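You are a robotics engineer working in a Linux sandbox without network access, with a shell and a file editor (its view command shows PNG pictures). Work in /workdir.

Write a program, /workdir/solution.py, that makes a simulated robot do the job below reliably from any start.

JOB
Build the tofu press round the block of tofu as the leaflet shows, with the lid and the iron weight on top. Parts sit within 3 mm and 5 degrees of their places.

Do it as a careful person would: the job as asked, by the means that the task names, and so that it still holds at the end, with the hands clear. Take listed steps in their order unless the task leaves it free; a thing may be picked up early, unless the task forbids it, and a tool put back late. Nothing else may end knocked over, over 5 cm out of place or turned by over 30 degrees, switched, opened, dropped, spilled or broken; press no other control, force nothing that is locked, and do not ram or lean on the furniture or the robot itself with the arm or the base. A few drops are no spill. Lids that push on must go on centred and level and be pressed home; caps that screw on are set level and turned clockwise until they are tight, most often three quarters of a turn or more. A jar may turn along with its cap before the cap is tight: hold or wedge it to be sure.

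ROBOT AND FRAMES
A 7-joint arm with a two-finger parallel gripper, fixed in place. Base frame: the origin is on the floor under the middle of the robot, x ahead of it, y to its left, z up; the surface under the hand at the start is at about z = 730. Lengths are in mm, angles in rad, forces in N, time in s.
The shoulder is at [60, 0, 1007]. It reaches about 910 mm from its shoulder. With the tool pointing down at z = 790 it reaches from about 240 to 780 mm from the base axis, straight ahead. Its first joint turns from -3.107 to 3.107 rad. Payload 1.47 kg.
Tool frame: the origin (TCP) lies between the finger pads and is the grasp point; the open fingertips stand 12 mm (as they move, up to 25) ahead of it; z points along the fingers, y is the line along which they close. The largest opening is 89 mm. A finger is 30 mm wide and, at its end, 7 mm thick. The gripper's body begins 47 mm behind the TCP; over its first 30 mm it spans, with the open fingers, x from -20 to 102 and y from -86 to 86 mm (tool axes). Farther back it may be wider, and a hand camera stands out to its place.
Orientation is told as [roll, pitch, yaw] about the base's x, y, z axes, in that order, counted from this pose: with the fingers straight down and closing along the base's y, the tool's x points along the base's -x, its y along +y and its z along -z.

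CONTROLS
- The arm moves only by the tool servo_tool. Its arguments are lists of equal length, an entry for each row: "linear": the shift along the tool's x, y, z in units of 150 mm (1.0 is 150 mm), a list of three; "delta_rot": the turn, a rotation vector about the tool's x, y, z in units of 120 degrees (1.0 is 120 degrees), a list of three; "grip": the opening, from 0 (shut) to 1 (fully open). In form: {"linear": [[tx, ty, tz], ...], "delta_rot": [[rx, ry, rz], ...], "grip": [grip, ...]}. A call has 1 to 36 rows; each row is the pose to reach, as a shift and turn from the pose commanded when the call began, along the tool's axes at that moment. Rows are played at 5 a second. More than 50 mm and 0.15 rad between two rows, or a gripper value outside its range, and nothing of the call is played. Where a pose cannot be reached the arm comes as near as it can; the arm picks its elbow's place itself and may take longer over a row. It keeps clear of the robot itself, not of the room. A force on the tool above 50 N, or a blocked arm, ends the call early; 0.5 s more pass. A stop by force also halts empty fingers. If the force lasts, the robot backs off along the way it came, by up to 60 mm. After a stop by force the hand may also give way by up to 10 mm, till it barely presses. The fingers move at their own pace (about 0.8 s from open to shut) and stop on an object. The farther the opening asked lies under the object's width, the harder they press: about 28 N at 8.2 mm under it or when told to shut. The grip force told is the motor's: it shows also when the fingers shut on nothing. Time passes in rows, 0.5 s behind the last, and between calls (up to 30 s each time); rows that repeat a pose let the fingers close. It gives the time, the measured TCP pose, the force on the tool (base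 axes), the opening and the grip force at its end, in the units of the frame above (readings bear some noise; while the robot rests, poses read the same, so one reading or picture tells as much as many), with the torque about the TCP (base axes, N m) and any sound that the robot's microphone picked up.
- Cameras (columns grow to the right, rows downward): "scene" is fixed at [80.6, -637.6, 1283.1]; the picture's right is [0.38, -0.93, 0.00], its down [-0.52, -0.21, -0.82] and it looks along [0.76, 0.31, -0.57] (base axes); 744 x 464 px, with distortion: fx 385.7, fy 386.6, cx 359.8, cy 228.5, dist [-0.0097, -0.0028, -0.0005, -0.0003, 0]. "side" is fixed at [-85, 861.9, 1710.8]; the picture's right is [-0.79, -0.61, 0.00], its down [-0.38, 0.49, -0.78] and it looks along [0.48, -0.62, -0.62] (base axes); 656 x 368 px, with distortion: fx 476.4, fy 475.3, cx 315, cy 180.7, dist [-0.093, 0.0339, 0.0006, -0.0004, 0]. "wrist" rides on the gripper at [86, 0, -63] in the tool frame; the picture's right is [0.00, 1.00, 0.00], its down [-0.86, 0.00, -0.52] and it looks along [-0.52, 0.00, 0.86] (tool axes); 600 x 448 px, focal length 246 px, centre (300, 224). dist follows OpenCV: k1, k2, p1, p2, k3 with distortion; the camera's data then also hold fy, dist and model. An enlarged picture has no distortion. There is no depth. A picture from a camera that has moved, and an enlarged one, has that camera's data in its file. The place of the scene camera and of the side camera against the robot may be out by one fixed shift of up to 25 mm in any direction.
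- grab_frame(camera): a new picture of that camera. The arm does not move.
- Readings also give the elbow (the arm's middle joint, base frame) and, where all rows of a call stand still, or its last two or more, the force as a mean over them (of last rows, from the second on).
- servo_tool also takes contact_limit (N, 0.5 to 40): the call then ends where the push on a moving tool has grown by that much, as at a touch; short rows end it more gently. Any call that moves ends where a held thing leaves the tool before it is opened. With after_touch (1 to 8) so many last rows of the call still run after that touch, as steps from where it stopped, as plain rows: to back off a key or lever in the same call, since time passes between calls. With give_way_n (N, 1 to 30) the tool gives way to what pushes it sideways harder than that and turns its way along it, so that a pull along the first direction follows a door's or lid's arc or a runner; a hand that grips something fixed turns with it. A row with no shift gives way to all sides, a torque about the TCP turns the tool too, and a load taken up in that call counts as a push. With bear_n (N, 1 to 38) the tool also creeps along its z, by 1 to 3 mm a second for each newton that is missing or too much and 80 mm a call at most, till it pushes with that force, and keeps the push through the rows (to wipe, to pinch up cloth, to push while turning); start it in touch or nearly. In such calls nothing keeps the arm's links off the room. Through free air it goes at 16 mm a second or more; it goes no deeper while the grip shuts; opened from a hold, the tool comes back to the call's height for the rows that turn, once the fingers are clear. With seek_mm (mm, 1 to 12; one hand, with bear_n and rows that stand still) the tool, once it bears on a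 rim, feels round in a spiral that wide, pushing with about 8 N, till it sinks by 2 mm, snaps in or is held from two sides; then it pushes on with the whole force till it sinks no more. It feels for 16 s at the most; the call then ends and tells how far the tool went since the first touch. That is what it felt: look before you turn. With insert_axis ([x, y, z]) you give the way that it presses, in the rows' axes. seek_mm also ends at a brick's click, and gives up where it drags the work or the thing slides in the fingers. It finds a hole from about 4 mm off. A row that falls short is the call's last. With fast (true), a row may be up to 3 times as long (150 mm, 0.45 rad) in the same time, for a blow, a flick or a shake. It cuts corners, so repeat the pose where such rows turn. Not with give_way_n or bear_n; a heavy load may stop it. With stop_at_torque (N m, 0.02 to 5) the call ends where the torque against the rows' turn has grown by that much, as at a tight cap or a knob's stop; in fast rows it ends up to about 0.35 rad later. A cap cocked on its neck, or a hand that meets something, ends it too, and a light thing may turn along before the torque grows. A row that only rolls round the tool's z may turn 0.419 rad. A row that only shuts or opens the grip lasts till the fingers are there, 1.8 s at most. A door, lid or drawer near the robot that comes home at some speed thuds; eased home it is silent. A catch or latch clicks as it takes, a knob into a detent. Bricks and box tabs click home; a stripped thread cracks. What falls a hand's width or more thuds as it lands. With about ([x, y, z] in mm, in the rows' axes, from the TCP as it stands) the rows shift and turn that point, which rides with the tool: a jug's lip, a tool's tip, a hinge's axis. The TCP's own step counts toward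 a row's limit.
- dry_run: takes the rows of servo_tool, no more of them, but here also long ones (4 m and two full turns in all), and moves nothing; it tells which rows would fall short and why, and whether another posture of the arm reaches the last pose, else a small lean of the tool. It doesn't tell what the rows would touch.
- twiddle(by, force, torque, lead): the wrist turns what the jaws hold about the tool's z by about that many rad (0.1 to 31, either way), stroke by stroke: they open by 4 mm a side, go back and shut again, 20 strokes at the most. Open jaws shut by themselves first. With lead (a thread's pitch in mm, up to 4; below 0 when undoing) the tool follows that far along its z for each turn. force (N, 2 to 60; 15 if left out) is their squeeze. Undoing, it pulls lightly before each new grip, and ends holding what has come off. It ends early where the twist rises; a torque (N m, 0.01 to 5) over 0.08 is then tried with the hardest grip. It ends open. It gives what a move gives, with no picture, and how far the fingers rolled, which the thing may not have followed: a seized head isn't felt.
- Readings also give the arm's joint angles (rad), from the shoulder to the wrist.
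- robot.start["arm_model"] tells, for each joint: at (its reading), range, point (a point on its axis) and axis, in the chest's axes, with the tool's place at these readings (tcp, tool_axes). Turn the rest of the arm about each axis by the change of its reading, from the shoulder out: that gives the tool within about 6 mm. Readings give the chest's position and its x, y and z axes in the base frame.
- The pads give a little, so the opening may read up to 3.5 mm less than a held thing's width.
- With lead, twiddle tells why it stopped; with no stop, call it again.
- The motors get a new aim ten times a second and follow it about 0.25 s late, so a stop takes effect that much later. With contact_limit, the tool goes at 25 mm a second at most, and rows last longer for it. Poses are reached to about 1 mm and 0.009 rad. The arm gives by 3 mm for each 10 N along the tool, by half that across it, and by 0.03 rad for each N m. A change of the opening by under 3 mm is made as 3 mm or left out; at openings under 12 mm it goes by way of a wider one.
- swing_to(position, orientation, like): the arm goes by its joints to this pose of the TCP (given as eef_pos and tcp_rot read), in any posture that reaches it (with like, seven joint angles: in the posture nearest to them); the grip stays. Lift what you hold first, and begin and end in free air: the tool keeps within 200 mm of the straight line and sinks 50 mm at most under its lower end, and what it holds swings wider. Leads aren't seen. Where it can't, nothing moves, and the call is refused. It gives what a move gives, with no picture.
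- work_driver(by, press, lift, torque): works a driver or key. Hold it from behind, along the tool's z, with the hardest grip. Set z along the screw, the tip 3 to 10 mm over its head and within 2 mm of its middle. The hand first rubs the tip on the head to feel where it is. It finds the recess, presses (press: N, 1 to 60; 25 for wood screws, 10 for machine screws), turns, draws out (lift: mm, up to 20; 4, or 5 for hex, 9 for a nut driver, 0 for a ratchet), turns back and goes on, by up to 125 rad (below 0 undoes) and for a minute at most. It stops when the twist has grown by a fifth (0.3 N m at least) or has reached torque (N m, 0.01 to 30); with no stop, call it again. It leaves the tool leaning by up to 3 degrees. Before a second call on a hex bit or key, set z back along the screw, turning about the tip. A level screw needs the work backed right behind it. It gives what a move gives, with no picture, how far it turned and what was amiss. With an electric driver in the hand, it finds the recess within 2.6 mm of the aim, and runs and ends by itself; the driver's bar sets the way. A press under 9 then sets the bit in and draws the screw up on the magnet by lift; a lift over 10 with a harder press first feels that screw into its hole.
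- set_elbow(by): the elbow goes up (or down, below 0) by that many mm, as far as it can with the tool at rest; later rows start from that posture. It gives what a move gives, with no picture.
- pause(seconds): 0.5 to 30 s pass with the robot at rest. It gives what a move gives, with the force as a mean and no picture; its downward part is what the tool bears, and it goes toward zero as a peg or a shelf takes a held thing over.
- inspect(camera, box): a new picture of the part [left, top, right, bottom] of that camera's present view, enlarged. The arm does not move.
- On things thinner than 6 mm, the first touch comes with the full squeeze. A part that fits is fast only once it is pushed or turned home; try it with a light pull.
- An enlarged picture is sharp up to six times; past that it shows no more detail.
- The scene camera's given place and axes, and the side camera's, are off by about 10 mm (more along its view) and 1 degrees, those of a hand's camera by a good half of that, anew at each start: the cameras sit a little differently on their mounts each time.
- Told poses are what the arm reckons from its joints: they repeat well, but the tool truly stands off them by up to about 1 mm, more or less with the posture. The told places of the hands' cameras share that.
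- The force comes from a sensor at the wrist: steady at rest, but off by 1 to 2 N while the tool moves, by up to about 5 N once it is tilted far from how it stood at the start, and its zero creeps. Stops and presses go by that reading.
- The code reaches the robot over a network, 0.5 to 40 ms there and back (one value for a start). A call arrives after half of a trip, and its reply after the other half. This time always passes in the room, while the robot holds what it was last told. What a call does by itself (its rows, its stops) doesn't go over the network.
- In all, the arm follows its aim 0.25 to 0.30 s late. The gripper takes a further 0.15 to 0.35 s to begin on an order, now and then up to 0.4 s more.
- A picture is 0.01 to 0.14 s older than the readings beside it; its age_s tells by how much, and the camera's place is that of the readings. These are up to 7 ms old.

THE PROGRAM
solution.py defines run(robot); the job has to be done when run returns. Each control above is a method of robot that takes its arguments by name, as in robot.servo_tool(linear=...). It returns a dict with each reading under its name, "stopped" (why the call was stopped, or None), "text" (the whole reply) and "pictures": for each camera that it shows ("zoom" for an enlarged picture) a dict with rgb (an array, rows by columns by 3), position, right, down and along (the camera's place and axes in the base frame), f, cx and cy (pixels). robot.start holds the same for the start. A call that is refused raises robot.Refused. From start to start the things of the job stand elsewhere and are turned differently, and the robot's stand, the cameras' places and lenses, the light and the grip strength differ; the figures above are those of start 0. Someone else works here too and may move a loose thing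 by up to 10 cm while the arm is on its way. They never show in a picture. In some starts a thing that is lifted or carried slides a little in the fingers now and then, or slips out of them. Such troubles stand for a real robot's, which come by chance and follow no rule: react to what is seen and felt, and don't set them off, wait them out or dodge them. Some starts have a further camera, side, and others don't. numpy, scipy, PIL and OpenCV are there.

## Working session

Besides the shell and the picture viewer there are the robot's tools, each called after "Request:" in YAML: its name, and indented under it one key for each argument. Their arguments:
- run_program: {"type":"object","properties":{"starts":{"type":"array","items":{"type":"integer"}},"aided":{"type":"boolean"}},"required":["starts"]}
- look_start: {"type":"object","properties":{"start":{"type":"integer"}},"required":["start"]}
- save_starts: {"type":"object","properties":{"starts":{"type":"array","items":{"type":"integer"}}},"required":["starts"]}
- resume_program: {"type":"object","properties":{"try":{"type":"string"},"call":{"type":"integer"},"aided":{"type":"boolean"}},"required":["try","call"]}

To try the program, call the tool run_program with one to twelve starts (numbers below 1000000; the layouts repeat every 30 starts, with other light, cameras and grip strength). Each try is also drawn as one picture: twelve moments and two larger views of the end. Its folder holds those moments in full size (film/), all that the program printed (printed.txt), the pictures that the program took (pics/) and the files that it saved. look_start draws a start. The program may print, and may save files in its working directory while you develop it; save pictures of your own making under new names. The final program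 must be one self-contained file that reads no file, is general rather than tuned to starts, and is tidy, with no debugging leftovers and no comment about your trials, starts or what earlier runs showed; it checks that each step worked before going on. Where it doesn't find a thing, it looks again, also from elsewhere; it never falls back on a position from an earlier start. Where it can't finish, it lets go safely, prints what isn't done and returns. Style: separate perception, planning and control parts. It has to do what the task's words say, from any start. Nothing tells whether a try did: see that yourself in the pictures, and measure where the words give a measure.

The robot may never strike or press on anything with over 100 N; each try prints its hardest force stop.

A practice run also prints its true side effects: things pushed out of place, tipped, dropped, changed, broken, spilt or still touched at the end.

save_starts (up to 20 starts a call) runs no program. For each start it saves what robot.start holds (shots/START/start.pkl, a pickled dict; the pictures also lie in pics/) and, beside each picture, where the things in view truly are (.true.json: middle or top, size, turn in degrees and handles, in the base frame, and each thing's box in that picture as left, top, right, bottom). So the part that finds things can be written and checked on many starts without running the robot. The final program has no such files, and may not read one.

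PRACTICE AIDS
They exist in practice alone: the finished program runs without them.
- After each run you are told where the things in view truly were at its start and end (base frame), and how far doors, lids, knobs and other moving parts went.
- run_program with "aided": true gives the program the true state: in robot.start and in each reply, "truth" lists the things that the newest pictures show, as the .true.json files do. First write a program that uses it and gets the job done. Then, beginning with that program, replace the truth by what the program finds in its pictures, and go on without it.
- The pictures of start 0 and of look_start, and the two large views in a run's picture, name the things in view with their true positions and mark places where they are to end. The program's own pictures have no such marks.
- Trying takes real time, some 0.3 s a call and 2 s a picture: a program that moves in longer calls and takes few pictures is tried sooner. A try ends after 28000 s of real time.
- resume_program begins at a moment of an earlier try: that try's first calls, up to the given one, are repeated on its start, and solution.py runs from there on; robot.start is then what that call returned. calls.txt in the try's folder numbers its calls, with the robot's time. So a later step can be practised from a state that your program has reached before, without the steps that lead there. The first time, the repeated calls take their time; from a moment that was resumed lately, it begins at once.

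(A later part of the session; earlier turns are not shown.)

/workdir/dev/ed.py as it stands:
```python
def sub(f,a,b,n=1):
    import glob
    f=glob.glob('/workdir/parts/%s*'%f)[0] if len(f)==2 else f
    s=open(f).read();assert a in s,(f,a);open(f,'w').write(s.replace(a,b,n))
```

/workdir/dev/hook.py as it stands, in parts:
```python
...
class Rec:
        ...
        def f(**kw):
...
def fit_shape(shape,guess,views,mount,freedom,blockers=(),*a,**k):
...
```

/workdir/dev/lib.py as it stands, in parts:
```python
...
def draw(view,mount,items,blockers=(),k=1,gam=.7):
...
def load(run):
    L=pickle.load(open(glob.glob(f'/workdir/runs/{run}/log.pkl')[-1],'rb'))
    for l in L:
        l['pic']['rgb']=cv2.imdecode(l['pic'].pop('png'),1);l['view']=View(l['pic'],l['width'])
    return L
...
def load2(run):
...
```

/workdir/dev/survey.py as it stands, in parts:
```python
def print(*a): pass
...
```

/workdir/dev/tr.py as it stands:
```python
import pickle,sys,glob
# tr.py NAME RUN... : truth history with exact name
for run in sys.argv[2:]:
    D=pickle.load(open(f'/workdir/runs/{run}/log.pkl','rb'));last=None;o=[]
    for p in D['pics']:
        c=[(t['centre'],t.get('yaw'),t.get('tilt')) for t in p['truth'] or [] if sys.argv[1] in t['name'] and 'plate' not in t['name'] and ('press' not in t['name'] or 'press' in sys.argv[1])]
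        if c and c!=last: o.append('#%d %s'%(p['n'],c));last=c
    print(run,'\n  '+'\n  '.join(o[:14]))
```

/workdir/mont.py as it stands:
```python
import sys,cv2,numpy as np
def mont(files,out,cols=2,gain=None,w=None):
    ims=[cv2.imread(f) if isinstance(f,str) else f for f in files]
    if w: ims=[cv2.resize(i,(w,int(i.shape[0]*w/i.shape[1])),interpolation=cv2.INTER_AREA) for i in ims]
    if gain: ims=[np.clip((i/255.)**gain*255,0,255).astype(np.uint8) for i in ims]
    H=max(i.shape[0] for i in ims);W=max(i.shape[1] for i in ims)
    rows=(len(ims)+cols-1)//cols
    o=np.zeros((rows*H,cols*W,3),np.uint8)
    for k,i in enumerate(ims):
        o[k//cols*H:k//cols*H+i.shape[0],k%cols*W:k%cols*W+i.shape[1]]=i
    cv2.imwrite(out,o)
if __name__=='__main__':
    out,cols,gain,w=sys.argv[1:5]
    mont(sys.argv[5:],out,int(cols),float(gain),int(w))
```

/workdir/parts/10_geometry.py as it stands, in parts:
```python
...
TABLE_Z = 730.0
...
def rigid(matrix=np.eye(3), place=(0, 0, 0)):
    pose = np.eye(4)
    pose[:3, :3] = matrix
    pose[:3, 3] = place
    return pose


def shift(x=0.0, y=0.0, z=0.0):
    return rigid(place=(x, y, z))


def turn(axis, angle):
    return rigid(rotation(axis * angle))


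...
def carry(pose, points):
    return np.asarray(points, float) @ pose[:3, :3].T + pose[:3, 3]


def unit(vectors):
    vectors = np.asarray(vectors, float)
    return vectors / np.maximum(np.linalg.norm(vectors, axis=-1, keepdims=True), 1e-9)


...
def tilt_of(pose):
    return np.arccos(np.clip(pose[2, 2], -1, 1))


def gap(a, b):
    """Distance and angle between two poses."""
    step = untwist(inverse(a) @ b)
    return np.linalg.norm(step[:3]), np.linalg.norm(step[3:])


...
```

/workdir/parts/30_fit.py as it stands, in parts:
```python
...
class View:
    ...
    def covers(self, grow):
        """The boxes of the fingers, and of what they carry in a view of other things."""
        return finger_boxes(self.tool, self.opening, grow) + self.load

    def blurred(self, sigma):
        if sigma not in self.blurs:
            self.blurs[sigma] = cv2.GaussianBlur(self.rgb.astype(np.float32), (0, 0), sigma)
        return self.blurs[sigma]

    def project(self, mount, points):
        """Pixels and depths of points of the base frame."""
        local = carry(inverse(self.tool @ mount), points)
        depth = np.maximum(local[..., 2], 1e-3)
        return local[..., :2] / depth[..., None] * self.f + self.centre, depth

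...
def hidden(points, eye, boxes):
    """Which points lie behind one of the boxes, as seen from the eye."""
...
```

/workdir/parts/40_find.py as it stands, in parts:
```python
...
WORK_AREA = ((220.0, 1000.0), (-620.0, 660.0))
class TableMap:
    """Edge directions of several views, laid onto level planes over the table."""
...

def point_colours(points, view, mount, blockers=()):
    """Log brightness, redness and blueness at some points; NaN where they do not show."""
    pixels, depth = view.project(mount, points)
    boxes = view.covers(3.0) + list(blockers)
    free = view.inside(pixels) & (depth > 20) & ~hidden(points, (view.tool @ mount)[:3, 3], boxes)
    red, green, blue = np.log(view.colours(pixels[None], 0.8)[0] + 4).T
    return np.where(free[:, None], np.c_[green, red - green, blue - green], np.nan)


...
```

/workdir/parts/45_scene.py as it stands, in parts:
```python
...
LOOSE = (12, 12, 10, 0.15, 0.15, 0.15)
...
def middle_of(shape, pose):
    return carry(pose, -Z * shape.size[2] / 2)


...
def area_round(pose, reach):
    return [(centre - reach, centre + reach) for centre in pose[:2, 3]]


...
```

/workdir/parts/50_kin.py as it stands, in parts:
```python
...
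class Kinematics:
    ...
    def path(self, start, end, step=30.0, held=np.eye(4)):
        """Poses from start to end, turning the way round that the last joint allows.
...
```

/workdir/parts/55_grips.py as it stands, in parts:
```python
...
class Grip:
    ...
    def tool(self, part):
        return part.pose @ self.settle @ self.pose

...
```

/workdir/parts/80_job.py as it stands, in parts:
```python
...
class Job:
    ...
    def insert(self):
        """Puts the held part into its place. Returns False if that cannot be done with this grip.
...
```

Request:
run_program:
  starts: [68,70,44,49,46,32]
  aided: true

```text
start 68: the program ran to its end; ended at 548 s after 349 calls; force stops 0; side effects: none; picture: runs/041_start68/film.png
truly, at the start (base frame, mm): grooved stone slab middle [671.0, 121.0, 743.0], turned -168.0 degrees; firm tofu block middle [549.0, -258.0, 758.0], turned -11.0 degrees; long mould board middle [573.0, 320.0, 777.0], turned -89.0 degrees; short mould board middle [469.0, 318.0, 773.0], turned -89.0 degrees; long mould board middle [625.0, 320.0, 777.0], turned -89.0 degrees; short mould board middle [521.0, 319.0, 773.0], turned -89.0 degrees; pressing lid middle [475.0, 142.0, 765.0], turned 34.0 degrees; iron ring weight middle [687.0, -292.0, 745.0], turned 56.0 degrees; board holder middle [547.0, 319.0, 740.0], turned -89.0 degrees
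truly, at the end (base frame, mm): grooved stone slab middle [671.0, 121.0, 743.0], turned -168.0 degrees; firm tofu block middle [672.0, 121.0, 780.0], turned 12.0 degrees; long mould board middle [679.0, 85.0, 787.0], turned -168.0 degrees; short mould board middle [732.0, 133.0, 791.0], turned 102.0 degrees; long mould board middle [664.0, 156.0, 787.0], turned -168.0 degrees; short mould board middle [611.0, 107.0, 791.0], turned 102.0 degrees; pressing lid middle [673.0, 120.0, 839.0], turned 13.0 degrees; iron ring weight middle [814.0, -125.0, 757.0], turned -58.0 degrees; leaflet middle [936.0, 24.0, 863.0], turned -91.0 degrees
FORCED DROP ('tofu', 0) 0.54
Trying again: the tofu slipped out of the fingers.
Trying again: the short board slipped out of the fingers.
FORCED DROP ('ring weight', 6) 0.7
Trying again: the ring weight slipped out of the fingers.
Not done, because the ring weight cannot be gripped where it lies. Not in place: ring weight

start 70: the program ran to its end; ended at 530 s after 357 calls; force stops 0; side effects: none; picture: runs/041_start70/film.png
truly, at the start (base frame, mm): grooved stone slab middle [540.0, 57.0, 743.0], turned 101.0 degrees; firm tofu block middle [736.0, 165.0, 754.0], turned 9.0 degrees; long mould board middle [548.0, 326.0, 777.0], turned -111.0 degrees; short mould board middle [451.0, 364.0, 773.0], turned -111.0 degrees; long mould board middle [597.0, 307.0, 777.0], turned -111.0 degrees; short mould board middle [500.0, 345.0, 773.0], turned -111.0 degrees; pressing lid middle [732.0, -81.0, 765.0], turned 138.0 degrees; iron ring weight middle [349.0, -49.0, 745.0], turned 89.0 degrees; board holder middle [524.0, 336.0, 740.0], turned -111.0 degrees
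truly, at the end (base frame, mm): grooved stone slab middle [540.0, 57.0, 743.0], turned 101.0 degrees; firm tofu block middle [540.0, 57.0, 780.0], turned -80.0 degrees; long mould board middle [576.0, 64.0, 787.0], turned 101.0 degrees; short mould board middle [552.0, -5.0, 791.0], turned -170.0 degrees; long mould board middle [504.0, 50.0, 787.0], turned 101.0 degrees; short mould board middle [529.0, 119.0, 791.0], turned -170.0 degrees; pressing lid middle [551.0, 50.0, 861.0], turned 99.0 degrees; iron ring weight middle [349.0, -49.0, 745.0], turned 89.0 degrees; blue tofu plate middle [555.0, -190.0, 734.0], turned -90.0 degrees; board holder middle [524.0, 336.0, 740.0], turned -111.0 degrees
FORCED DROP ('tofu', 0) 0.46
Trying again: the tofu slipped out of the fingers.
FORCED DROP ('lid', 5) 0.9
Trying again: the lid slipped out of the fingers.
Not done, because the tofu cannot be reached to centre it. Not in place: lid, ring weight

start 44: the program ran to its end; ended at 527 s after 314 calls; force stops 0; side effects: none; picture: runs/041_start44/film.png
truly, at the start (base frame, mm): grooved stone slab middle [494.0, 100.0, 743.0], turned 30.0 degrees; firm tofu block middle [554.0, -172.0, 763.0], turned -39.0 degrees; long mould board middle [665.0, 353.0, 777.0], turned -79.0 degrees; short mould board middle [563.0, 333.0, 773.0], turned -79.0 degrees; long mould board middle [716.0, 364.0, 777.0], turned -79.0 degrees; short mould board middle [614.0, 343.0, 773.0], turned -79.0 degrees; pressing lid middle [750.0, -37.0, 765.0], turned -32.0 degrees; iron ring weight middle [703.0, -188.0, 745.0], turned 48.0 degrees; board holder middle [639.0, 348.0, 740.0], turned -79.0 degrees
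truly, at the end (base frame, mm): grooved stone slab middle [494.0, 100.0, 743.0], turned 30.0 degrees; firm tofu block middle [494.0, 100.0, 780.0], turned 27.0 degrees; long mould board middle [513.0, 69.0, 787.0], turned -151.0 degrees; short mould board middle [549.0, 131.0, 791.0], turned 119.0 degrees; long mould board middle [476.0, 132.0, 787.0], turned -151.0 degrees; short mould board middle [440.0, 69.0, 791.0], turned 120.0 degrees; pressing lid middle [495.0, 100.0, 839.0], turned 29.0 degrees; iron ring weight middle [495.0, 100.0, 831.0], turned 47.0 degrees; blue tofu plate middle [568.0, -122.0, 734.0], turned -91.0 degrees; board holder middle [639.0, 348.0, 740.0], turned -78.0 degrees
FORCED DROP ('tofu', 0) 0.9
Trying again: the tofu slipped out of the fingers.
FORCED DROP ('ring weight', 6) 0.41
Trying again: the ring weight slipped out of the fingers.
Done: the press is built, with the lid and the weight on top.

start 49: the program ran to its end; ended at 381 s after 237 calls; force stops 0; side effects: none; picture: runs/041_start49/film.png
truly, at the start (base frame, mm): grooved stone slab middle [587.0, 53.0, 743.0], turned -132.0 degrees; firm tofu block middle [451.0, -150.0, 760.0], turned -151.0 degrees; long mould board middle [592.0, 324.0, 777.0], turned -118.0 degrees; short mould board middle [500.0, 373.0, 773.0], turned -118.0 degrees; long mould board middle [638.0, 300.0, 777.0], turned -118.0 degrees; short mould board middle [546.0, 348.0, 773.0], turned -118.0 degrees; pressing lid middle [751.0, -281.0, 765.0], turned 39.0 degrees; iron ring weight middle [616.0, -342.0, 745.0], turned 96.0 degrees; board holder middle [569.0, 336.0, 740.0], turned -118.0 degrees
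truly, at the end (base frame, mm): grooved stone slab middle [587.0, 53.0, 743.0], turned -132.0 degrees; firm tofu block middle [588.0, 53.0, 780.0], turned -132.0 degrees; long mould board middle [614.0, 28.0, 787.0], turned -132.0 degrees; short mould board middle [629.0, 98.0, 791.0], turned 138.0 degrees; long mould board middle [560.0, 76.0, 787.0], turned -132.0 degrees; short mould board middle [518.0, 151.0, 734.0], turned -141.0 degrees; pressing lid middle [751.0, -281.0, 765.0], turned 39.0 degrees; iron ring weight middle [616.0, -342.0, 745.0], turned 96.0 degrees; board holder middle [569.0, 336.0, 740.0], turned -118.0 degrees; blue tofu plate middle [539.0, -178.0, 734.0], turned -83.0 degrees; leaflet middle [923.0, 16.0, 863.0], turned -94.0 degrees
FORCED DROP ('tofu', 0) 0.47
Trying again: the tofu slipped out of the fingers.
Trying again: the short board slipped out of the fingers.
Not done, because the short board cannot be gripped where it lies. Not in place: short board, lid, ring weight

start 46: the program ran to its end; ended at 432 s after 261 calls; force stops 0; side effects: none; picture: runs/041_start46/film.png
truly, at the start (base frame, mm): grooved stone slab middle [532.0, 133.0, 743.0], turned 14.0 degrees; firm tofu block middle [535.0, -324.0, 754.0], turned 0.0 degrees; long mould board middle [571.0, 433.0, 777.0], turned -71.0 degrees; short mould board middle [473.0, 400.0, 773.0], turned -71.0 degrees; long mould board middle [621.0, 450.0, 777.0], turned -71.0 degrees; short mould board middle [522.0, 417.0, 773.0], turned -71.0 degrees; pressing lid middle [732.0, -130.0, 765.0], turned 165.0 degrees; iron ring weight middle [696.0, -16.0, 745.0], turned -170.0 degrees; blue tofu plate middle [555.0, -90.0, 734.0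], turned -90.0 degrees
truly, at the end (base frame, mm): grooved stone slab middle [532.0, 133.0, 743.0], turned 14.0 degrees; firm tofu block middle [533.0, 134.0, 780.0], turned 15.0 degrees; long mould board middle [541.0, 97.0, 787.0], turned -166.0 degrees; short mould board middle [593.0, 148.0, 791.0], turned -76.0 degrees; long mould board middle [523.0, 168.0, 787.0], turned -166.0 degrees; short mould board middle [562.0, 275.0, 796.0], turned 106.0 degrees; pressing lid middle [732.0, -130.0, 765.0], turned 165.0 degrees; iron ring weight middle [696.0, -16.0, 745.0], turned -170.0 degrees; blue tofu plate middle [555.0, -90.0, 734.0], turned -90.0 degrees
FORCED DROP ('tofu', 0) 0.8
Trying again: the tofu slipped out of the fingers.
Trying again: the short board slipped out of the fingers.
Not done, because the short board cannot be gripped where it lies. Not in place: short board, lid, ring weight

start 32: the program ran to its end; ended at 627 s after 390 calls; force stops 0; side effects: none; picture: runs/041_start32/film.png
truly, at the start (base frame, mm): grooved stone slab middle [513.0, 75.0, 743.0], turned -27.0 degrees; firm tofu block middle [410.0, -113.0, 763.0], turned 116.0 degrees; long mould board middle [618.0, 339.0, 777.0], turned -93.0 degrees; short mould board middle [514.0, 345.0, 773.0], turned -93.0 degrees; long mould board middle [669.0, 336.0, 777.0], turned -93.0 degrees; short mould board middle [566.0, 342.0, 773.0], turned -93.0 degrees; pressing lid middle [748.0, -181.0, 765.0], turned 85.0 degrees; iron ring weight middle [716.0, 54.0, 745.0], turned -75.0 degrees; board holder middle [592.0, 340.0, 740.0], turned -93.0 degrees
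truly, at the end (base frame, mm): grooved stone slab middle [513.0, 75.0, 743.0], turned -27.0 degrees; firm tofu block middle [514.0, 74.0, 780.0], turned 153.0 degrees; long mould board middle [528.0, 108.0, 787.0], turned 153.0 degrees; short mould board middle [568.0, 46.0, 791.0], turned -117.0 degrees; long mould board middle [496.0, 42.0, 787.0], turned 153.0 degrees; short mould board middle [457.0, 104.0, 791.0], turned -117.0 degrees; pressing lid middle [512.0, 75.0, 839.0], turned 153.0 degrees; iron ring weight middle [513.0, 75.0, 831.0], turned 168.0 degrees; blue tofu plate middle [454.0, -154.0, 734.0], turned -98.0 degrees; board holder middle [592.0, 340.0, 740.0], turned -94.0 degrees; leaflet middle [923.0, 54.0, 863.0], turned -96.0 degrees
FORCED DROP ('lid', 5) 0.43
Trying again: the lid slipped out of the fingers.
FORCED DROP ('ring weight', 6) 0.43
Trying again: the ring weight slipped out of the fingers.
Done: the press is built, with the lid and the weight on top.
```

```bash
cd /workdir; ./sm 041_start49 041_start46 | grep -v HOME; for r in 041_start49 041_start46 041_start68 041_start70; do tail -n 8 runs/$r/log.txt | cut -c1-200 | grep fit | tail -3; done; ls runs/041_start49/film | tail -3
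```

```text
== 041_start49
> survey 
> take tofu insert w56.0 grasp (0.0 0.0 -16.4 | 0.0 0.0 180.0) spare 119 [448.0 -148.8 781.9]
! FORCED DROP ('tofu', 0) 0.4009726307699795
! Trouble in insert the tofu slipped out of the fingers
> take_stock tofu
> views_round tofu
> take tofu insert w56.0 grasp (0.0 0.0 -16.4 | 0.0 0.0 180.0) spare 197 [534.8 -15.0 803.0]
> take long board insert w9.0 grasp (0.0 0.0 9.3 | 0.0 0.0 0.0) spare 98 [591.2 325.0 814.0]
> take long board insert w9.0 grasp (0.0 0.0 9.3 | 0.0 0.0 0.0) spare 71 [637.1 300.6 814.0]
   #159 r24 {'bear_n': 2.5} t255.0 pos [559.5  77.7 833.4] F [-0.2 -0.4  0.1] w 8.8 gf 27.8  
> take short board insert w9.0 grasp (0.0 0.0 9.3 | 0.0 0.0 0.0) spare 145 [499.3 373.7 806.0]
   #196 r24 {'bear_n': 2.5} t310.1 pos [627.6  98.6 850.4] F [0.6 0.4 0.3] w 8.8 gf 28.1  
> take short board insert w9.0 grasp (0.0 0.0 9.3 | 0.0 0.0 0.0) spare 124 [545.3 349.3 806.0]
   #221 r19  t348.1 pos [544.6 159.9 933.9] F [0.  0.7 0.7] w 0.0 gf 22.6 stopped in row 11: the held thing left the tool; the commanded pose is now t
! Trouble in insert the short board slipped out of the fingers
> take_stock short board
> views_round short board
> give_up short board
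real 396.5083773612976
== 041_start46
> survey 
> take tofu insert w56.0 grasp (0.0 0.0 -16.4 | 0.0 0.0 180.0) spare 155 [534.6 -322.9 774.1]
! FORCED DROP ('tofu', 0) 0.773350971529222
! Trouble in insert the tofu slipped out of the fingers
> take_stock tofu
> views_round tofu
> take tofu insert w56.0 grasp (0.0 0.0 -16.4 | 0.0 0.0 180.0) spare 203 [532.3 87.3 801.6]
> take long board insert w9.0 grasp (0.0 0.0 9.3 | 0.0 0.0 0.0) spare 51 [570.8 434.5 813.2]
   #127 r24 {'bear_n': 2.5} t203.8 pos [541.8  98.1 836.3] F [-1.   0.2  3.7] w 8.8 gf 28.1  
> take long board insert w9.0 grasp (2.1 0.0 11.2 | 0.0 10.0 0.0) spare 17 [619.9 451.5 813.2]
   #164 r24 {'bear_n': 2.5} t258.1 pos [521.9 168.1 834.4] F [-2.1 -0.8  4.9] w 8.8 gf 27.3  
> take short board insert w9.0 grasp (0.0 0.0 9.3 | 0.0 0.0 0.0) spare 147 [472.4 400.7 805.2]
> take short board insert w9.0 grasp (0.0 0.0 9.3 | 0.0 0.0 0.0) spare 100 [521.6 417.6 805.2]
   #222 r10  t341.4 pos [519.6 415.7 927.8] F [ 0.4 -0.6 -0.2] w 0.0 gf 22.9 stopped in row 10: the held thing left the tool; the commanded pose is no
> take_stock short board
> views_round short board
> survey short board
> give_up short board
real 438.688330745697
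  fit233 track_press press sc 0.83 n 568 [586.69 53.70 755.41] yaw 47.87 tilt 0.04 d (0.14 0.36 -0.02 | -0.10 -0.19 -0.03) true [587.0, 53.0, 743.0] -132.0 top 756.0
  fit234 track_slab slab sc 0.92 n 42 [586.67 53.76 755.52] yaw 47.88 tilt 0.01 d (0.04 0.05 0.11 | -0.01 -0.01 0.01) true [587.0, 53.0, 743.0] -132.0 top 756.0
  fit235 tofu_miss tofu sc 0.96 n 76 [587.12 54.22 802.53] yaw 48.52 tilt 0.03 d (0.12 0.03 -0.88 | 0.01 0.00 -0.01) true [588.0, 53.0, 780.0] -132.0 top 804.0
  fit298 track_press press sc 0.80 n 560 [532.62 133.59 755.01] yaw 14.26 tilt 0.10 d (0.15 -0.26 0.32 | 0.03 -0.08 -0.39) true [532.0, 133.0, 743.0] 14.0 top 756.0
  fit299 track_slab slab sc 0.94 n 41 [532.69 133.69 755.03] yaw 14.55 tilt 0.01 d (0.09 0.08 0.02 | 0.00 -0.01 0.29) true [532.0, 133.0, 743.0] 14.0 top 756.0
  fit300 tofu_miss tofu sc 0.97 n 76 [532.82 134.09 801.80] yaw 14.94 tilt 0.08 d (0.21 0.16 -1.21 | 0.00 0.01 0.39) true [533.0, 134.0, 780.0] 15.0 top 804.0
  fit306 search ring weight sc 0.79 n 80 [801.38 -134.17 753.33] yaw -56.66 tilt 93.39 d (3.73 4.17 -0.17 | 3.49 1.59 6.25) 
  fit309 search ring weight sc 0.48 n 77 [711.67 80.47 747.68] yaw -168.89 tilt 98.71 d (1.00 -1.48 -0.40 | 8.70 -6.29 0.52) 
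  fit312 track ring weight sc 0.78 n 80 [801.57 -134.54 753.90] yaw -56.15 tilt 93.00 d (0.48 0.52 0.02 | -0.38 0.23 -4.87) 
  fit393 tofu_miss tofu sc 0.00 n 0 [544.13 36.58 803.99] yaw 100.58 tilt 0.01 d (0.00 0.00 0.00 | -0.00 -0.00 0.00) true [540.0, 57.0, 780.0] -80.0 top 804.0
  fit394 tofu_miss tofu sc 0.83 n 18 [537.58 76.06 803.98] yaw 99.86 tilt 0.01 d (0.01 -0.81 -0.00 | -0.00 0.00 -0.71) true [540.0, 57.0, 780.0] -80.0 top 804.0
09_269s.png
10_335s.png
11_381s.png
```

```bash
cd /workdir && cat > dev/last.py <<'E'
exec(open('/workdir/dev/lib.py').read())
# last.py RUN:IDX ... raw pictures
ims=[]
for a in sys.argv[1:]:
    run,idx=a.split(':');P,F=load2(run)
    for i in idx.split(','): ims.append(draw(P[int(i)]['view'],None,[]))
    del P,F
mont(ims,'pics/sf.png',2 if len(ims)<5 else 3)
E
PYTHONPATH=$PYTHONPATH:/workdir python3 dev/last.py 041_start49:-3,-2 041_start46:-3,-2 041_start68:-2 041_start70:-2
```

```text
(no output)
```

View /workdir/pics/sf.png

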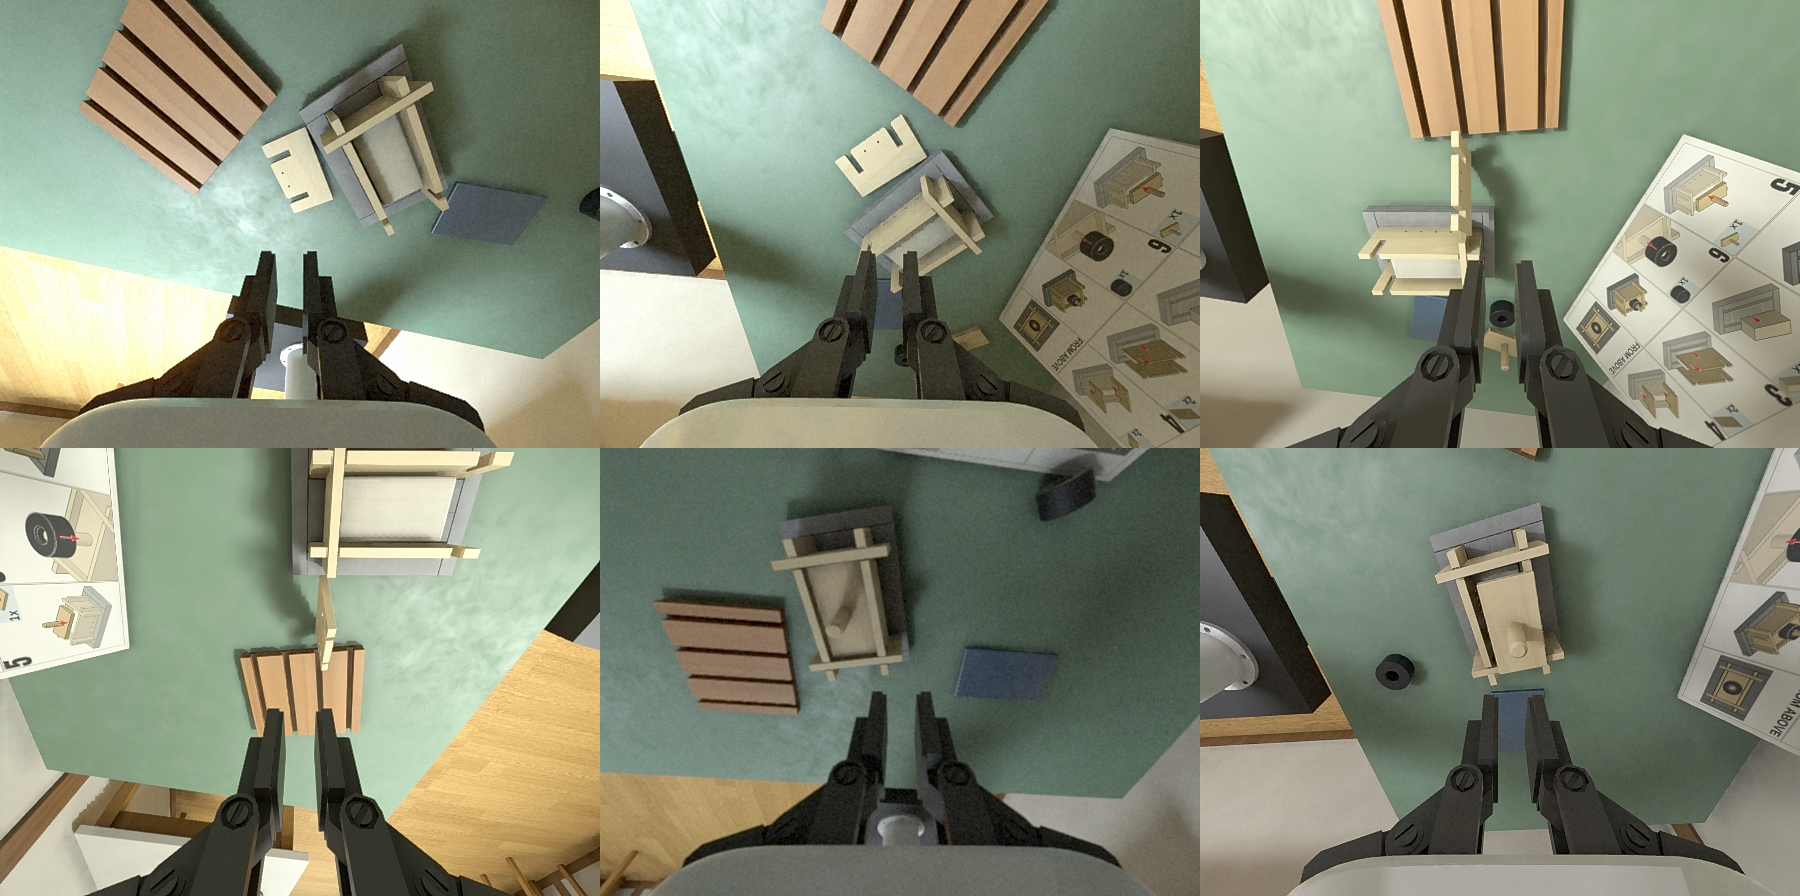

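```bash
cd /workdir && for d in runs/0[2-4]*; do f=$d/printed.txt; [ -f $f ] || continue; n=$(grep -c . $d/calls.txt); s=$(awk '/FORCED/{f=1;next} /slipped/{if(!f){sub(/.*again: the /,"");sub(/ slipped.*/,"");printf "%s; ",$0}} {f=0}' $f); e=$(grep -oE "^(Done|Not done.{40})" $f); [ $n -gt 100 ] && echo "${d#runs/} $s | $e"; done | awk -F'|' '{n++} $1~/;/{print} END{print n}' | cut -c1-150; grep -E "fit[0-9]+ (search|track) short" runs/041_start46/log.txt | tail -12 | cut -c1-130; tail -5 runs/041_start46/log.txt | cut -c1-100;  python3 dev/tr.py "short mould" 041_start46 | tail -3
```

```text
022_start0 long board;  | 
022_start11 ring weight; ring weight;  | 
038_start0 tofu; tofu; long board;  | Done
038_start4 tofu;  | Not done, because the tofu cannot be gripped whe
039_start40 long board; long board;  | Done
041_start46 short board;  | Not done, because the short board cannot be grip
041_start49 short board;  | Not done, because the short board cannot be grip
041_start68 short board;  | Not done, because the ring weight cannot be grip
60
  fit196 search short board sc 0.48 n 237 [535.21 328.15 743.04] yaw 19.07 tilt 94.50 d (-5.39 -10.33 3.16 | 4.49 -1.84 0.58) 
  fit198 search short board sc 0.46 n 183 [583.44 408.80 742.38] yaw -70.88 tilt 92.00 d (2.93 -10.99 1.05 | 2.00 0.27 -0.25) 
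  fit216 search short board sc 0.54 n 132 [553.57 523.09 747.41] yaw -161.65 tilt 87.51 d (-0.60 -28.96 -7.52 | 12.52 -0.13 -3.84)
  fit230 search short board sc 0.72 n 233 [592.46 149.02 822.73] yaw 104.24 tilt 0.05 d (1.49 -0.33 15.86 | 0.05 -0.01 0.03) 
  fit246 search short board sc 0.80 n 59 [475.37 496.84 736.25] yaw -160.92 tilt 88.77 d (0.85 2.89 -3.26 | -1.16 -1.80 -4.50) 
  fit256 search short board sc 0.77 n 63 [552.51 524.91 743.77] yaw -160.89 tilt 70.94 d (0.08 -13.10 -2.81 | 0.94 -1.72 -0.59) 
  fit260 search short board sc 0.47 n 317 [611.62 354.33 743.35] yaw 18.86 tilt 93.04 d (-1.89 -10.02 2.47 | 3.06 -2.10 -1.04) 
  fit261 search short board sc 0.88 n 69 [551.63 522.87 743.79] yaw -160.59 tilt 90.67 d (0.75 -9.57 0.48 | 0.67 -1.52 0.26) 
  fit283 search short board sc 0.81 n 64 [542.79 92.63 773.25] yaw 14.78 tilt 84.72 d (1.14 -3.37 -3.21 | 9.70 -2.23 0.18) 
  fit284 search short board sc 0.74 n 239 [592.65 148.44 822.90] yaw 104.31 tilt 0.78 d (-1.55 0.24 0.03 | 0.75 0.20 0.10) 
  fit296 track short board sc 0.89 n 82 [551.69 523.02 743.37] yaw -160.74 tilt 90.26 d (-0.11 -0.42 0.13 | -0.42 -0.15 -0.61) 
  fit297 track short board sc 0.00 n 0 [574.89 456.85 744.62] yaw -160.59 tilt 89.33 d (-0.00 0.00 0.00 | -0.00 -0.00 0.00) 
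  fit300 tofu_miss tofu sc 0.97 n 76 [532.82 134.09 801.80] yaw 14.94 tilt 0.08 d (0.21 0.16 -1.21 |
  TOFU [0.15 0.41 0.  ] [1. 1.]
> give_up short board
   #261 servo rows 9  t431.6 pos [ 549.5   69.1 1042.3] F [ 0.4 -0.5 -0.1] w 14.0 gf 0.0   err (-0.2
real 438.6088330745697
  #203 [([593.0, 149.0, 791.0], -76.0, 0), ([520.0, 416.0, 773.0], -71.0, 0)]
  #210 [([592.0, 149.0, 791.0], -76.0, 0), ([520.0, 416.0, 773.0], -71.0, 0)]
  #228 [([593.0, 148.0, 791.0], -76.0, 0), ([562.0, 275.0, 796.0], 106.0, 141)]
```

```bash
cd /workdir && PYTHONPATH=$PYTHONPATH:/workdir python3 - <<'E'
exec(open('/workdir/dev/lib.py').read())
P,F=load2('041_start46');f=F[261]
ims=[draw(v,f['mount'],[(f['shape'],f['pose'])],f['blockers']) for v in f['V']]
mont(ims,'pics/sf.png',3)
E
```

```text
(no output)
```

View /workdir/pics/sf.png

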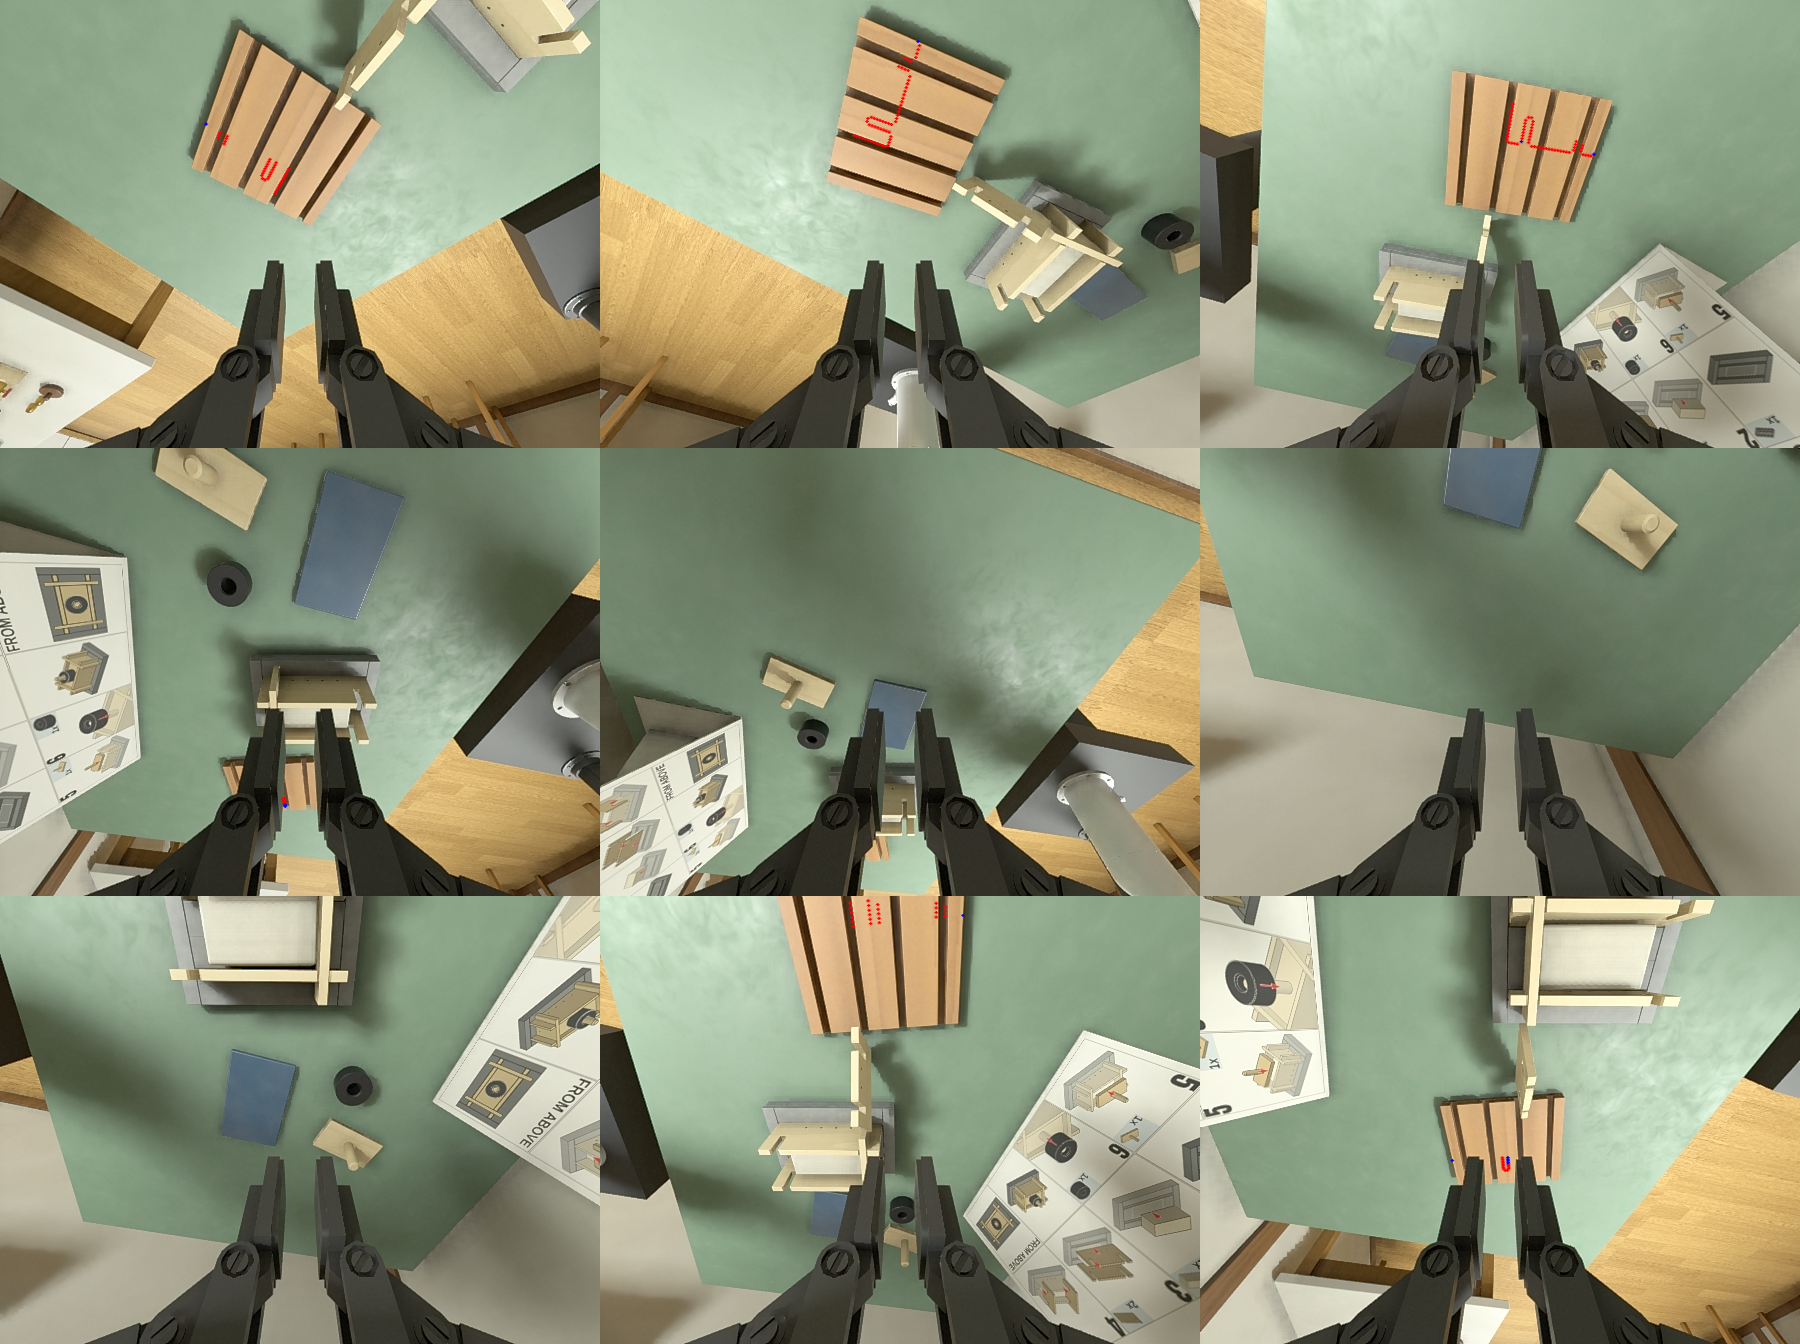

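```bash
cd /workdir && sed -n 175,215p parts/20_models.py; sed -n 60,115p parts/10_geometry.py | grep -A9 "def depth_inside\|def box_distances"
```

```text
    for shape, pose in members:
        samples = shape.samples.copy()
        samples[:, :15] = (samples[:, :15].reshape(-1, 5, 3) @ pose[:3, :3].T).reshape(-1, 15)
        samples[:, :3] += pose[:3, 3]
        whole.samples = np.vstack([whole.samples, samples])
        whole.solids += shape.boxes(pose)
    return whole


SLAB = make_slab()
TOFU = make_tofu()
LONG = make_board("long board", 170, 78, SLOT_X, slots_up=True)
SHORT = make_board("short board", 122, 70, GROOVE_Y, slots_up=False)
LID = make_lid()
RING = make_ring()
RACK = Shape("rack", 180, 200, 20, tone=1).block(radius=0.5, foot=0.5)
RACK_PLACES = [(board, shift(0, y, RACK_FLOOR + board.size[2] - RACK.size[2]))
               for board, y in ((LONG, 78), (LONG, 26), (SHORT, -26), (SHORT, -78))]
LEAFLET = make_leaflet()
BOARDS = (LONG, SHORT)


def fingertip(opening):
    """How far the fingertips stand ahead of the TCP: they swing on 55 mm links."""
    return np.sqrt(55.0 ** 2 - (35.5 - (FULL_OPENING - opening) / 2) ** 2) - 30.0


def finger_boxes(tool, opening, grow=0.0):
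    """The fingers as boxes, which grow everywhere but at the pads."""
    tip, boxes = fingertip(opening), []
    for s in (-1, 1):
        for near, far, inner, outer in ((0, 14, 0, 7), (14, 42, 0, 14), (42, 90, 4, 34)):
            centre = (0, s * (opening + inner + outer + grow) / 2, tip - (near + far) / 2)
            half = (15 + grow, (outer - inner + grow) / 2, (far - near) / 2 + grow)
            boxes.append((tool @ shift(*centre), np.array(half)))
    return boxes

def box_distances(points, pose, half):
    """How far each point lies outside a box; below zero inside it."""
    beyond = np.abs((points - pose[:3, 3]) @ pose[:3, :3]) - half
    return np.linalg.norm(np.maximum(beyond, 0), axis=-1) + np.minimum(beyond.max(-1), 0)


def depth_inside(points, boxes):
    return -min(box_distances(points, *box).min() for box in boxes)
```

```bash
cd /workdir && python3 - <<'E'
import sys;sys.path.insert(0,'dev')
from ed import sub
sub('40','''def point_colours(points''','''class WoodMap:
    """Where several views show bare wood that no known thing accounts for.

    It proposes poses for a wooden plate that may have fallen in any way.
    """

    STEP = 2
    TRIES, KEPT, ROUNDS = 1200, 60, 9

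    def __init__(self, table_map, grey, known):
        self.table_map, self.views, self.mount = table_map, table_map.views, table_map.mount
        self.votes = [self.pixel_votes(view, grey, known) for view in self.views]
        self.random = np.random.default_rng(0)

    def pixel_votes(self, view, grey, known):
        """1 for new wood, -1 for no wood, and 0 where the view cannot tell."""
        red, green, blue = np.log(view.blurred(0.8)[::self.STEP, ::self.STEP] + 4).reshape(-1, 3).T
        votes = np.where(looks_like_wood(*(np.c_[green, red - green, blue - green] - grey).T), 1.0, -1.0)
        pixels = np.stack(np.meshgrid(*(np.arange(0, n, self.STEP) for n in view.size)), -1)
        camera = view.tool @ self.mount
        rays = np.c_[(pixels.reshape(-1, 2) - view.centre) / view.f, np.ones(len(votes))] @ camera[:3, :3].T
        eye = camera[:3, 3]
        ground = eye + rays * ((TABLE_Z - eye[2]) / np.minimum(rays[:, 2], -0.01))[:, None]
        off_table = np.any([np.abs(ground[:, k] - np.mean(span)) > np.ptp(span) / 2 for k, span in enumerate(WORK_AREA)], 0)
        wood = np.flatnonzero(votes > 0)
        votes[wood[off_table[wood] | hidden(ground[wood], eye, known)]] = 0
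        votes[hidden(ground, eye, view.covers(3.0))] = 0
        return np.pad(votes.reshape(pixels.shape[:2]), 1)

    def point_votes(self, points):
        """For each view, its votes on these points and the directions from them to its camera."""
        for view, votes in zip(self.views, self.votes):
            cells = np.clip(view.project(self.mount, points)[0] / self.STEP + 1.5, 0, np.array(votes.shape[::-1]) - 1)
            column, row = np.moveaxis(cells.astype(int), -1, 0)
            yield votes[row, column], unit((view.tool @ self.mount)[:3, 3] - points)

    def seeds(self, count):
        """The middles of the largest clouds of points that look like new wood from all sides."""
        grid = np.stack([self.table_map.grid(TABLE_Z + height)[::2, ::2] for height in range(5, 150, 10)])
        cloud = np.maximum(sum(votes for votes, _ in self.point_votes(grid)) - 1, 0)
        cloud = ndimage.gaussian_filter(cloud, (1.5, 4, 4), mode="constant")
        peaks = np.argwhere((cloud == ndimage.maximum_filter(cloud, (30, 13, 13))) & (cloud > 0.1 * cloud.max() + 0.01))
        return [grid[peak] for peak in sorted(map(tuple, peaks), key=lambda peak: -cloud[peak])[:count]]

    def coverage(self, size, turns, middles):
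        """For each pose of a plate, how much new wood its outline covers, less what it covers that is none."""
        points, normals = [], []
        for axis, side in itertools.product(range(3), (-1, 1)):
            counts = [1 if k == axis else int(np.ceil(size[k] / 22)) for k in range(3)]
            spread = [[side / 2] if k == axis else (np.arange(n) + 0.5) / n - 0.5 for k, n in enumerate(counts)]
            face = np.array(list(itertools.product(*spread))) * size
            points.append(face)
            normals.append(np.tile(np.eye(3)[axis] * side * size.prod() / size[axis] / len(face), (len(face), 1)))
        points, normals = (np.vstack(rows) @ turns.transpose(0, 2, 1) for rows in (points, normals))
        return sum((votes * np.maximum((normals * sight).sum(-1), 0)).sum(1)
                   for votes, sight in self.point_votes(points + middles[:, None]))

    def candidates(self, shape, count=3):
        """Poses found by random search round each seed, in ever smaller steps."""
        for seed in self.seeds(count):
            turns = Rotation.random(self.TRIES, self.random).as_matrix()
            middles = seed + self.random.normal(0, 12, (self.TRIES, 3))
            for scale in 0.72 ** np.arange(self.ROUNDS):
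                order = np.argsort(-self.coverage(shape.size, turns, middles))[:self.KEPT]
                best = rigid(turns[order[0]], middles[order[0]])
                parents = np.resize(order, self.TRIES // 2)
                steps = self.random.normal(0, scale, (len(parents), 6)) * (np.arange(len(parents)) >= self.KEPT)[:, None]
                turns = Rotation.from_rotvec(0.25 * steps[:, :3]).as_matrix() @ turns[parents]
                middles = middles[parents] + 12 * steps[:, 3:]
            for flip in (0, np.pi):
                yield best @ turn(X, flip) @ shift(z=shape.size[2] / 2)


def looks_like_wood(bright, red, blue):
    """Whether colours, taken against the slab's grey, can be those of the boards and the lid."""
    return (bright > -1.1) & (red > -0.08) & (red < 0.25) & ((red - blue > 0.11) | (bright > 0.45))


def point_colours(points''')
E
cat > dev/t30.py <<'E'
exec(open('/workdir/dev/lib.py').read())
# t30.py RUN PART : wood map on the views of the first search for PART after the start
ims=[]
for a in sys.argv[1:]:
    run,name=a.split(':');P,F=load2(run)
    grey=np.array(pickle.load(open(f'/workdir/runs/{run}/snaps.pkl','rb'))[0][1]['grey'])
    f=[f for f in F if f['who']=='search' and f['name'].startswith(name) and len(f['views'])==3][0]
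    V=f['V'];sh=f['shape'];c=np.mean([carry(v.tool@f['mount'],Z*340) for v in V],0)
    t0=time.time()
    tm=TableMap(V,f['mount'],area_round(shift(*c),250))
    known=[b for b in f['blockers'] if not(abs(b[1][0]-106.5)<.1 or abs(b[1][0]-91.5)<.1)]
    wm=WoodMap(tm,grey,known);t1=time.time()
    C=list(wm.candidates(sh));t2=time.time()
    R=[fit_shape(sh,g,V,f['mount'],LOOSE,f['blockers'],(8,4,2,1.5)) for g in C]
    print(run,'t %.1f %.1f %.1f'%(t1-t0,t2-t1,time.time()-t2),[(t['centre'],t['yaw'],t['tilt']) for t in P[f['views'][1]]['truth'] if name in t['name']])
    for g,r in zip(C,R): print('   ',middle_of(sh,g).round(),'-> %.2f n %.0f'%(r.score,r.seen),middle_of(sh,r.pose).round(),'tilt %.0f'%np.degrees(tilt_of(r.pose)),'moved %.0f %.0f'%(gap(g,r.pose)[0],np.degrees(gap(g,r.pose)[1])))
    b=max(R,key=lambda r:r.score)
    v=V[1];im=draw(v,f['mount'],[(sh,b.pose)],f['blockers']);ims.append(im)
    ims.append(cv2.cvtColor(cv2.resize((wm.votes[1][1:-1,1:-1]*127+128).astype(np.uint8),tuple(v.size.tolist()),interpolation=0),cv2.COLOR_GRAY2BGR))
    del P,F
mont([cv2.resize(i,None,fx=.66,fy=.66,interpolation=cv2.INTER_AREA) for i in ims],'pics/sf.png',4)
E
cat mont.py; PYTHONPATH=$PYTHONPATH:/workdir python3 dev/t30.py 041_start46:short 041_start49:short 041_start68:short 039_start40:long 038_start9:short 038_start0:long
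```

```text
import sys,cv2,numpy as np
def mont(files,out,cols=2,gain=None,w=None):
    ims=[cv2.imread(f) if isinstance(f,str) else f for f in files]
    if w: ims=[cv2.resize(i,(w,int(i.shape[0]*w/i.shape[1])),interpolation=cv2.INTER_AREA) for i in ims]
    if gain: ims=[np.clip((i/255.)**gain*255,0,255).astype(np.uint8) for i in ims]
    H=max(i.shape[0] for i in ims);W=max(i.shape[1] for i in ims)
    rows=(len(ims)+cols-1)//cols
    o=np.zeros((rows*H,cols*W,3),np.uint8)
    for k,i in enumerate(ims):
        o[k//cols*H:k//cols*H+i.shape[0],k%cols*W:k%cols*W+i.shape[1]]=i
    cv2.imwrite(out,o)
if __name__=='__main__':
    out,cols,gain,w=sys.argv[1:5]
    mont(sys.argv[5:],out,int(cols),float(gain),int(w))
041_start46 t 0.2 0.3 0.1 [([593.0, 148.0, 791.0], -76.0, 0), ([562.0, 275.0, 796.0], 106.0, 141)]
    [556. 266. 751.] -> 0.36 n 285 [557. 272. 758.] tilt 39 moved 12 7
    [556. 266. 751.] -> 0.28 n 356 [557. 264. 756.] tilt 130 moved 10 9
    [590. 177. 740.] -> 0.19 n 149 [588. 171. 732.] tilt 178 moved 11 4
    [590. 177. 740.] -> 0.18 n 121 [588. 170. 733.] tilt 4 moved 9 2
041_start49 t 0.3 0.4 0.2 [([629.0, 98.0, 791.0], 138.0, 0), ([518.0, 151.0, 734.0], -141.0, 90)]
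    [517. 146. 712.] -> 0.72 n 463 [518. 152. 733.] tilt 90 moved 27 13
    [517. 146. 712.] -> 0.53 n 442 [518. 152. 733.] tilt 91 moved 16 14
    [257. -93. 709.] -> 0.10 n 444 [260. -93. 709.] tilt 70 moved 4 4
    [257. -93. 709.] -> 0.13 n 450 [257. -92. 713.] tilt 108 moved 3 2
    [659.  80. 751.] -> 0.22 n 80 [661.  81. 745.] tilt 95 moved 5 6
    [659.  80. 751.] -> 0.19 n 92 [662.  76. 739.] tilt 80 moved 13 4
041_start68 t 0.2 0.2 0.1 [([732.0, 133.0, 791.0], 102.0, 0), ([525.0, 288.0, 785.0], -101.0, 0)]
    [523. 286. 797.] -> 0.67 n 326 [525. 288. 784.] tilt 0 moved 13 2
    [523. 286. 797.] -> 0.33 n 408 [524. 288. 785.] tilt 178 moved 13 1
039_start40 t 0.3 0.4 0.1 [([576.0, 64.0, 787.0], 101.0, 0), ([564.0, 321.0, 754.0], -112.0, 90)]
    [562. 318. 726.] -> 0.00 n 0 [562. 318. 726.] tilt 77 moved 0 0
    [562. 318. 726.] -> 0.00 n 0 [562. 318. 726.] tilt 103 moved 0 0
    [576.  77. 782.] -> 0.24 n 126 [578.  76. 781.] tilt 109 moved 3 3
    [576.  77. 782.] -> 0.24 n 103 [575.  76. 777.] tilt 72 moved 6 6
038_start9 t 0.3 0.4 0.2 [([550.0, 139.0, 791.0], -178.0, 0), ([560.0, 256.0, 754.0], -106.0, 90)]
    [563. 255. 742.] -> 0.85 n 413 [559. 255. 754.] tilt 91 moved 11 4
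    [563. 255. 742.] -> 0.64 n 385 [559. 255. 753.] tilt 90 moved 13 4
    [234. 303. 714.] -> 0.07 n 480 [230. 302. 716.] tilt 16 moved 4 3
    [234. 303. 714.] -> 0.05 n 496 [229. 302. 716.] tilt 163 moved 5 2
    [217. -26. 697.] -> 0.21 n 359 [209. -29. 690.] tilt 50 moved 13 3
    [217. -26. 697.] -> 0.23 n 337 [210. -32. 688.] tilt 134 moved 15 5
038_start0 t 0.3 0.5 0.2 [([693.0, 15.0, 787.0], -114.0, 0), ([653.0, 133.0, 795.0], -117.0, 0)]
    [653. 139. 795.] -> 0.72 n 538 [653. 134. 794.] tilt 0 moved 4 12
    [653. 139. 795.] -> 0.41 n 339 [655. 140. 789.] tilt 169 moved 7 2
    [584. 267. 701.] -> 0.26 n 136 [583. 263. 710.] tilt 42 moved 10 5
    [584. 267. 701.] -> 0.33 n 48 [586. 270. 698.] tilt 138 moved 5 1
    [738.  65. 697.] -> 0.31 n 173 [736.  68. 699.] tilt 92 moved 12 11
    [738.  65. 697.] -> 0.27 n 157 [739.  70. 699.] tilt 90 moved 7 11
```

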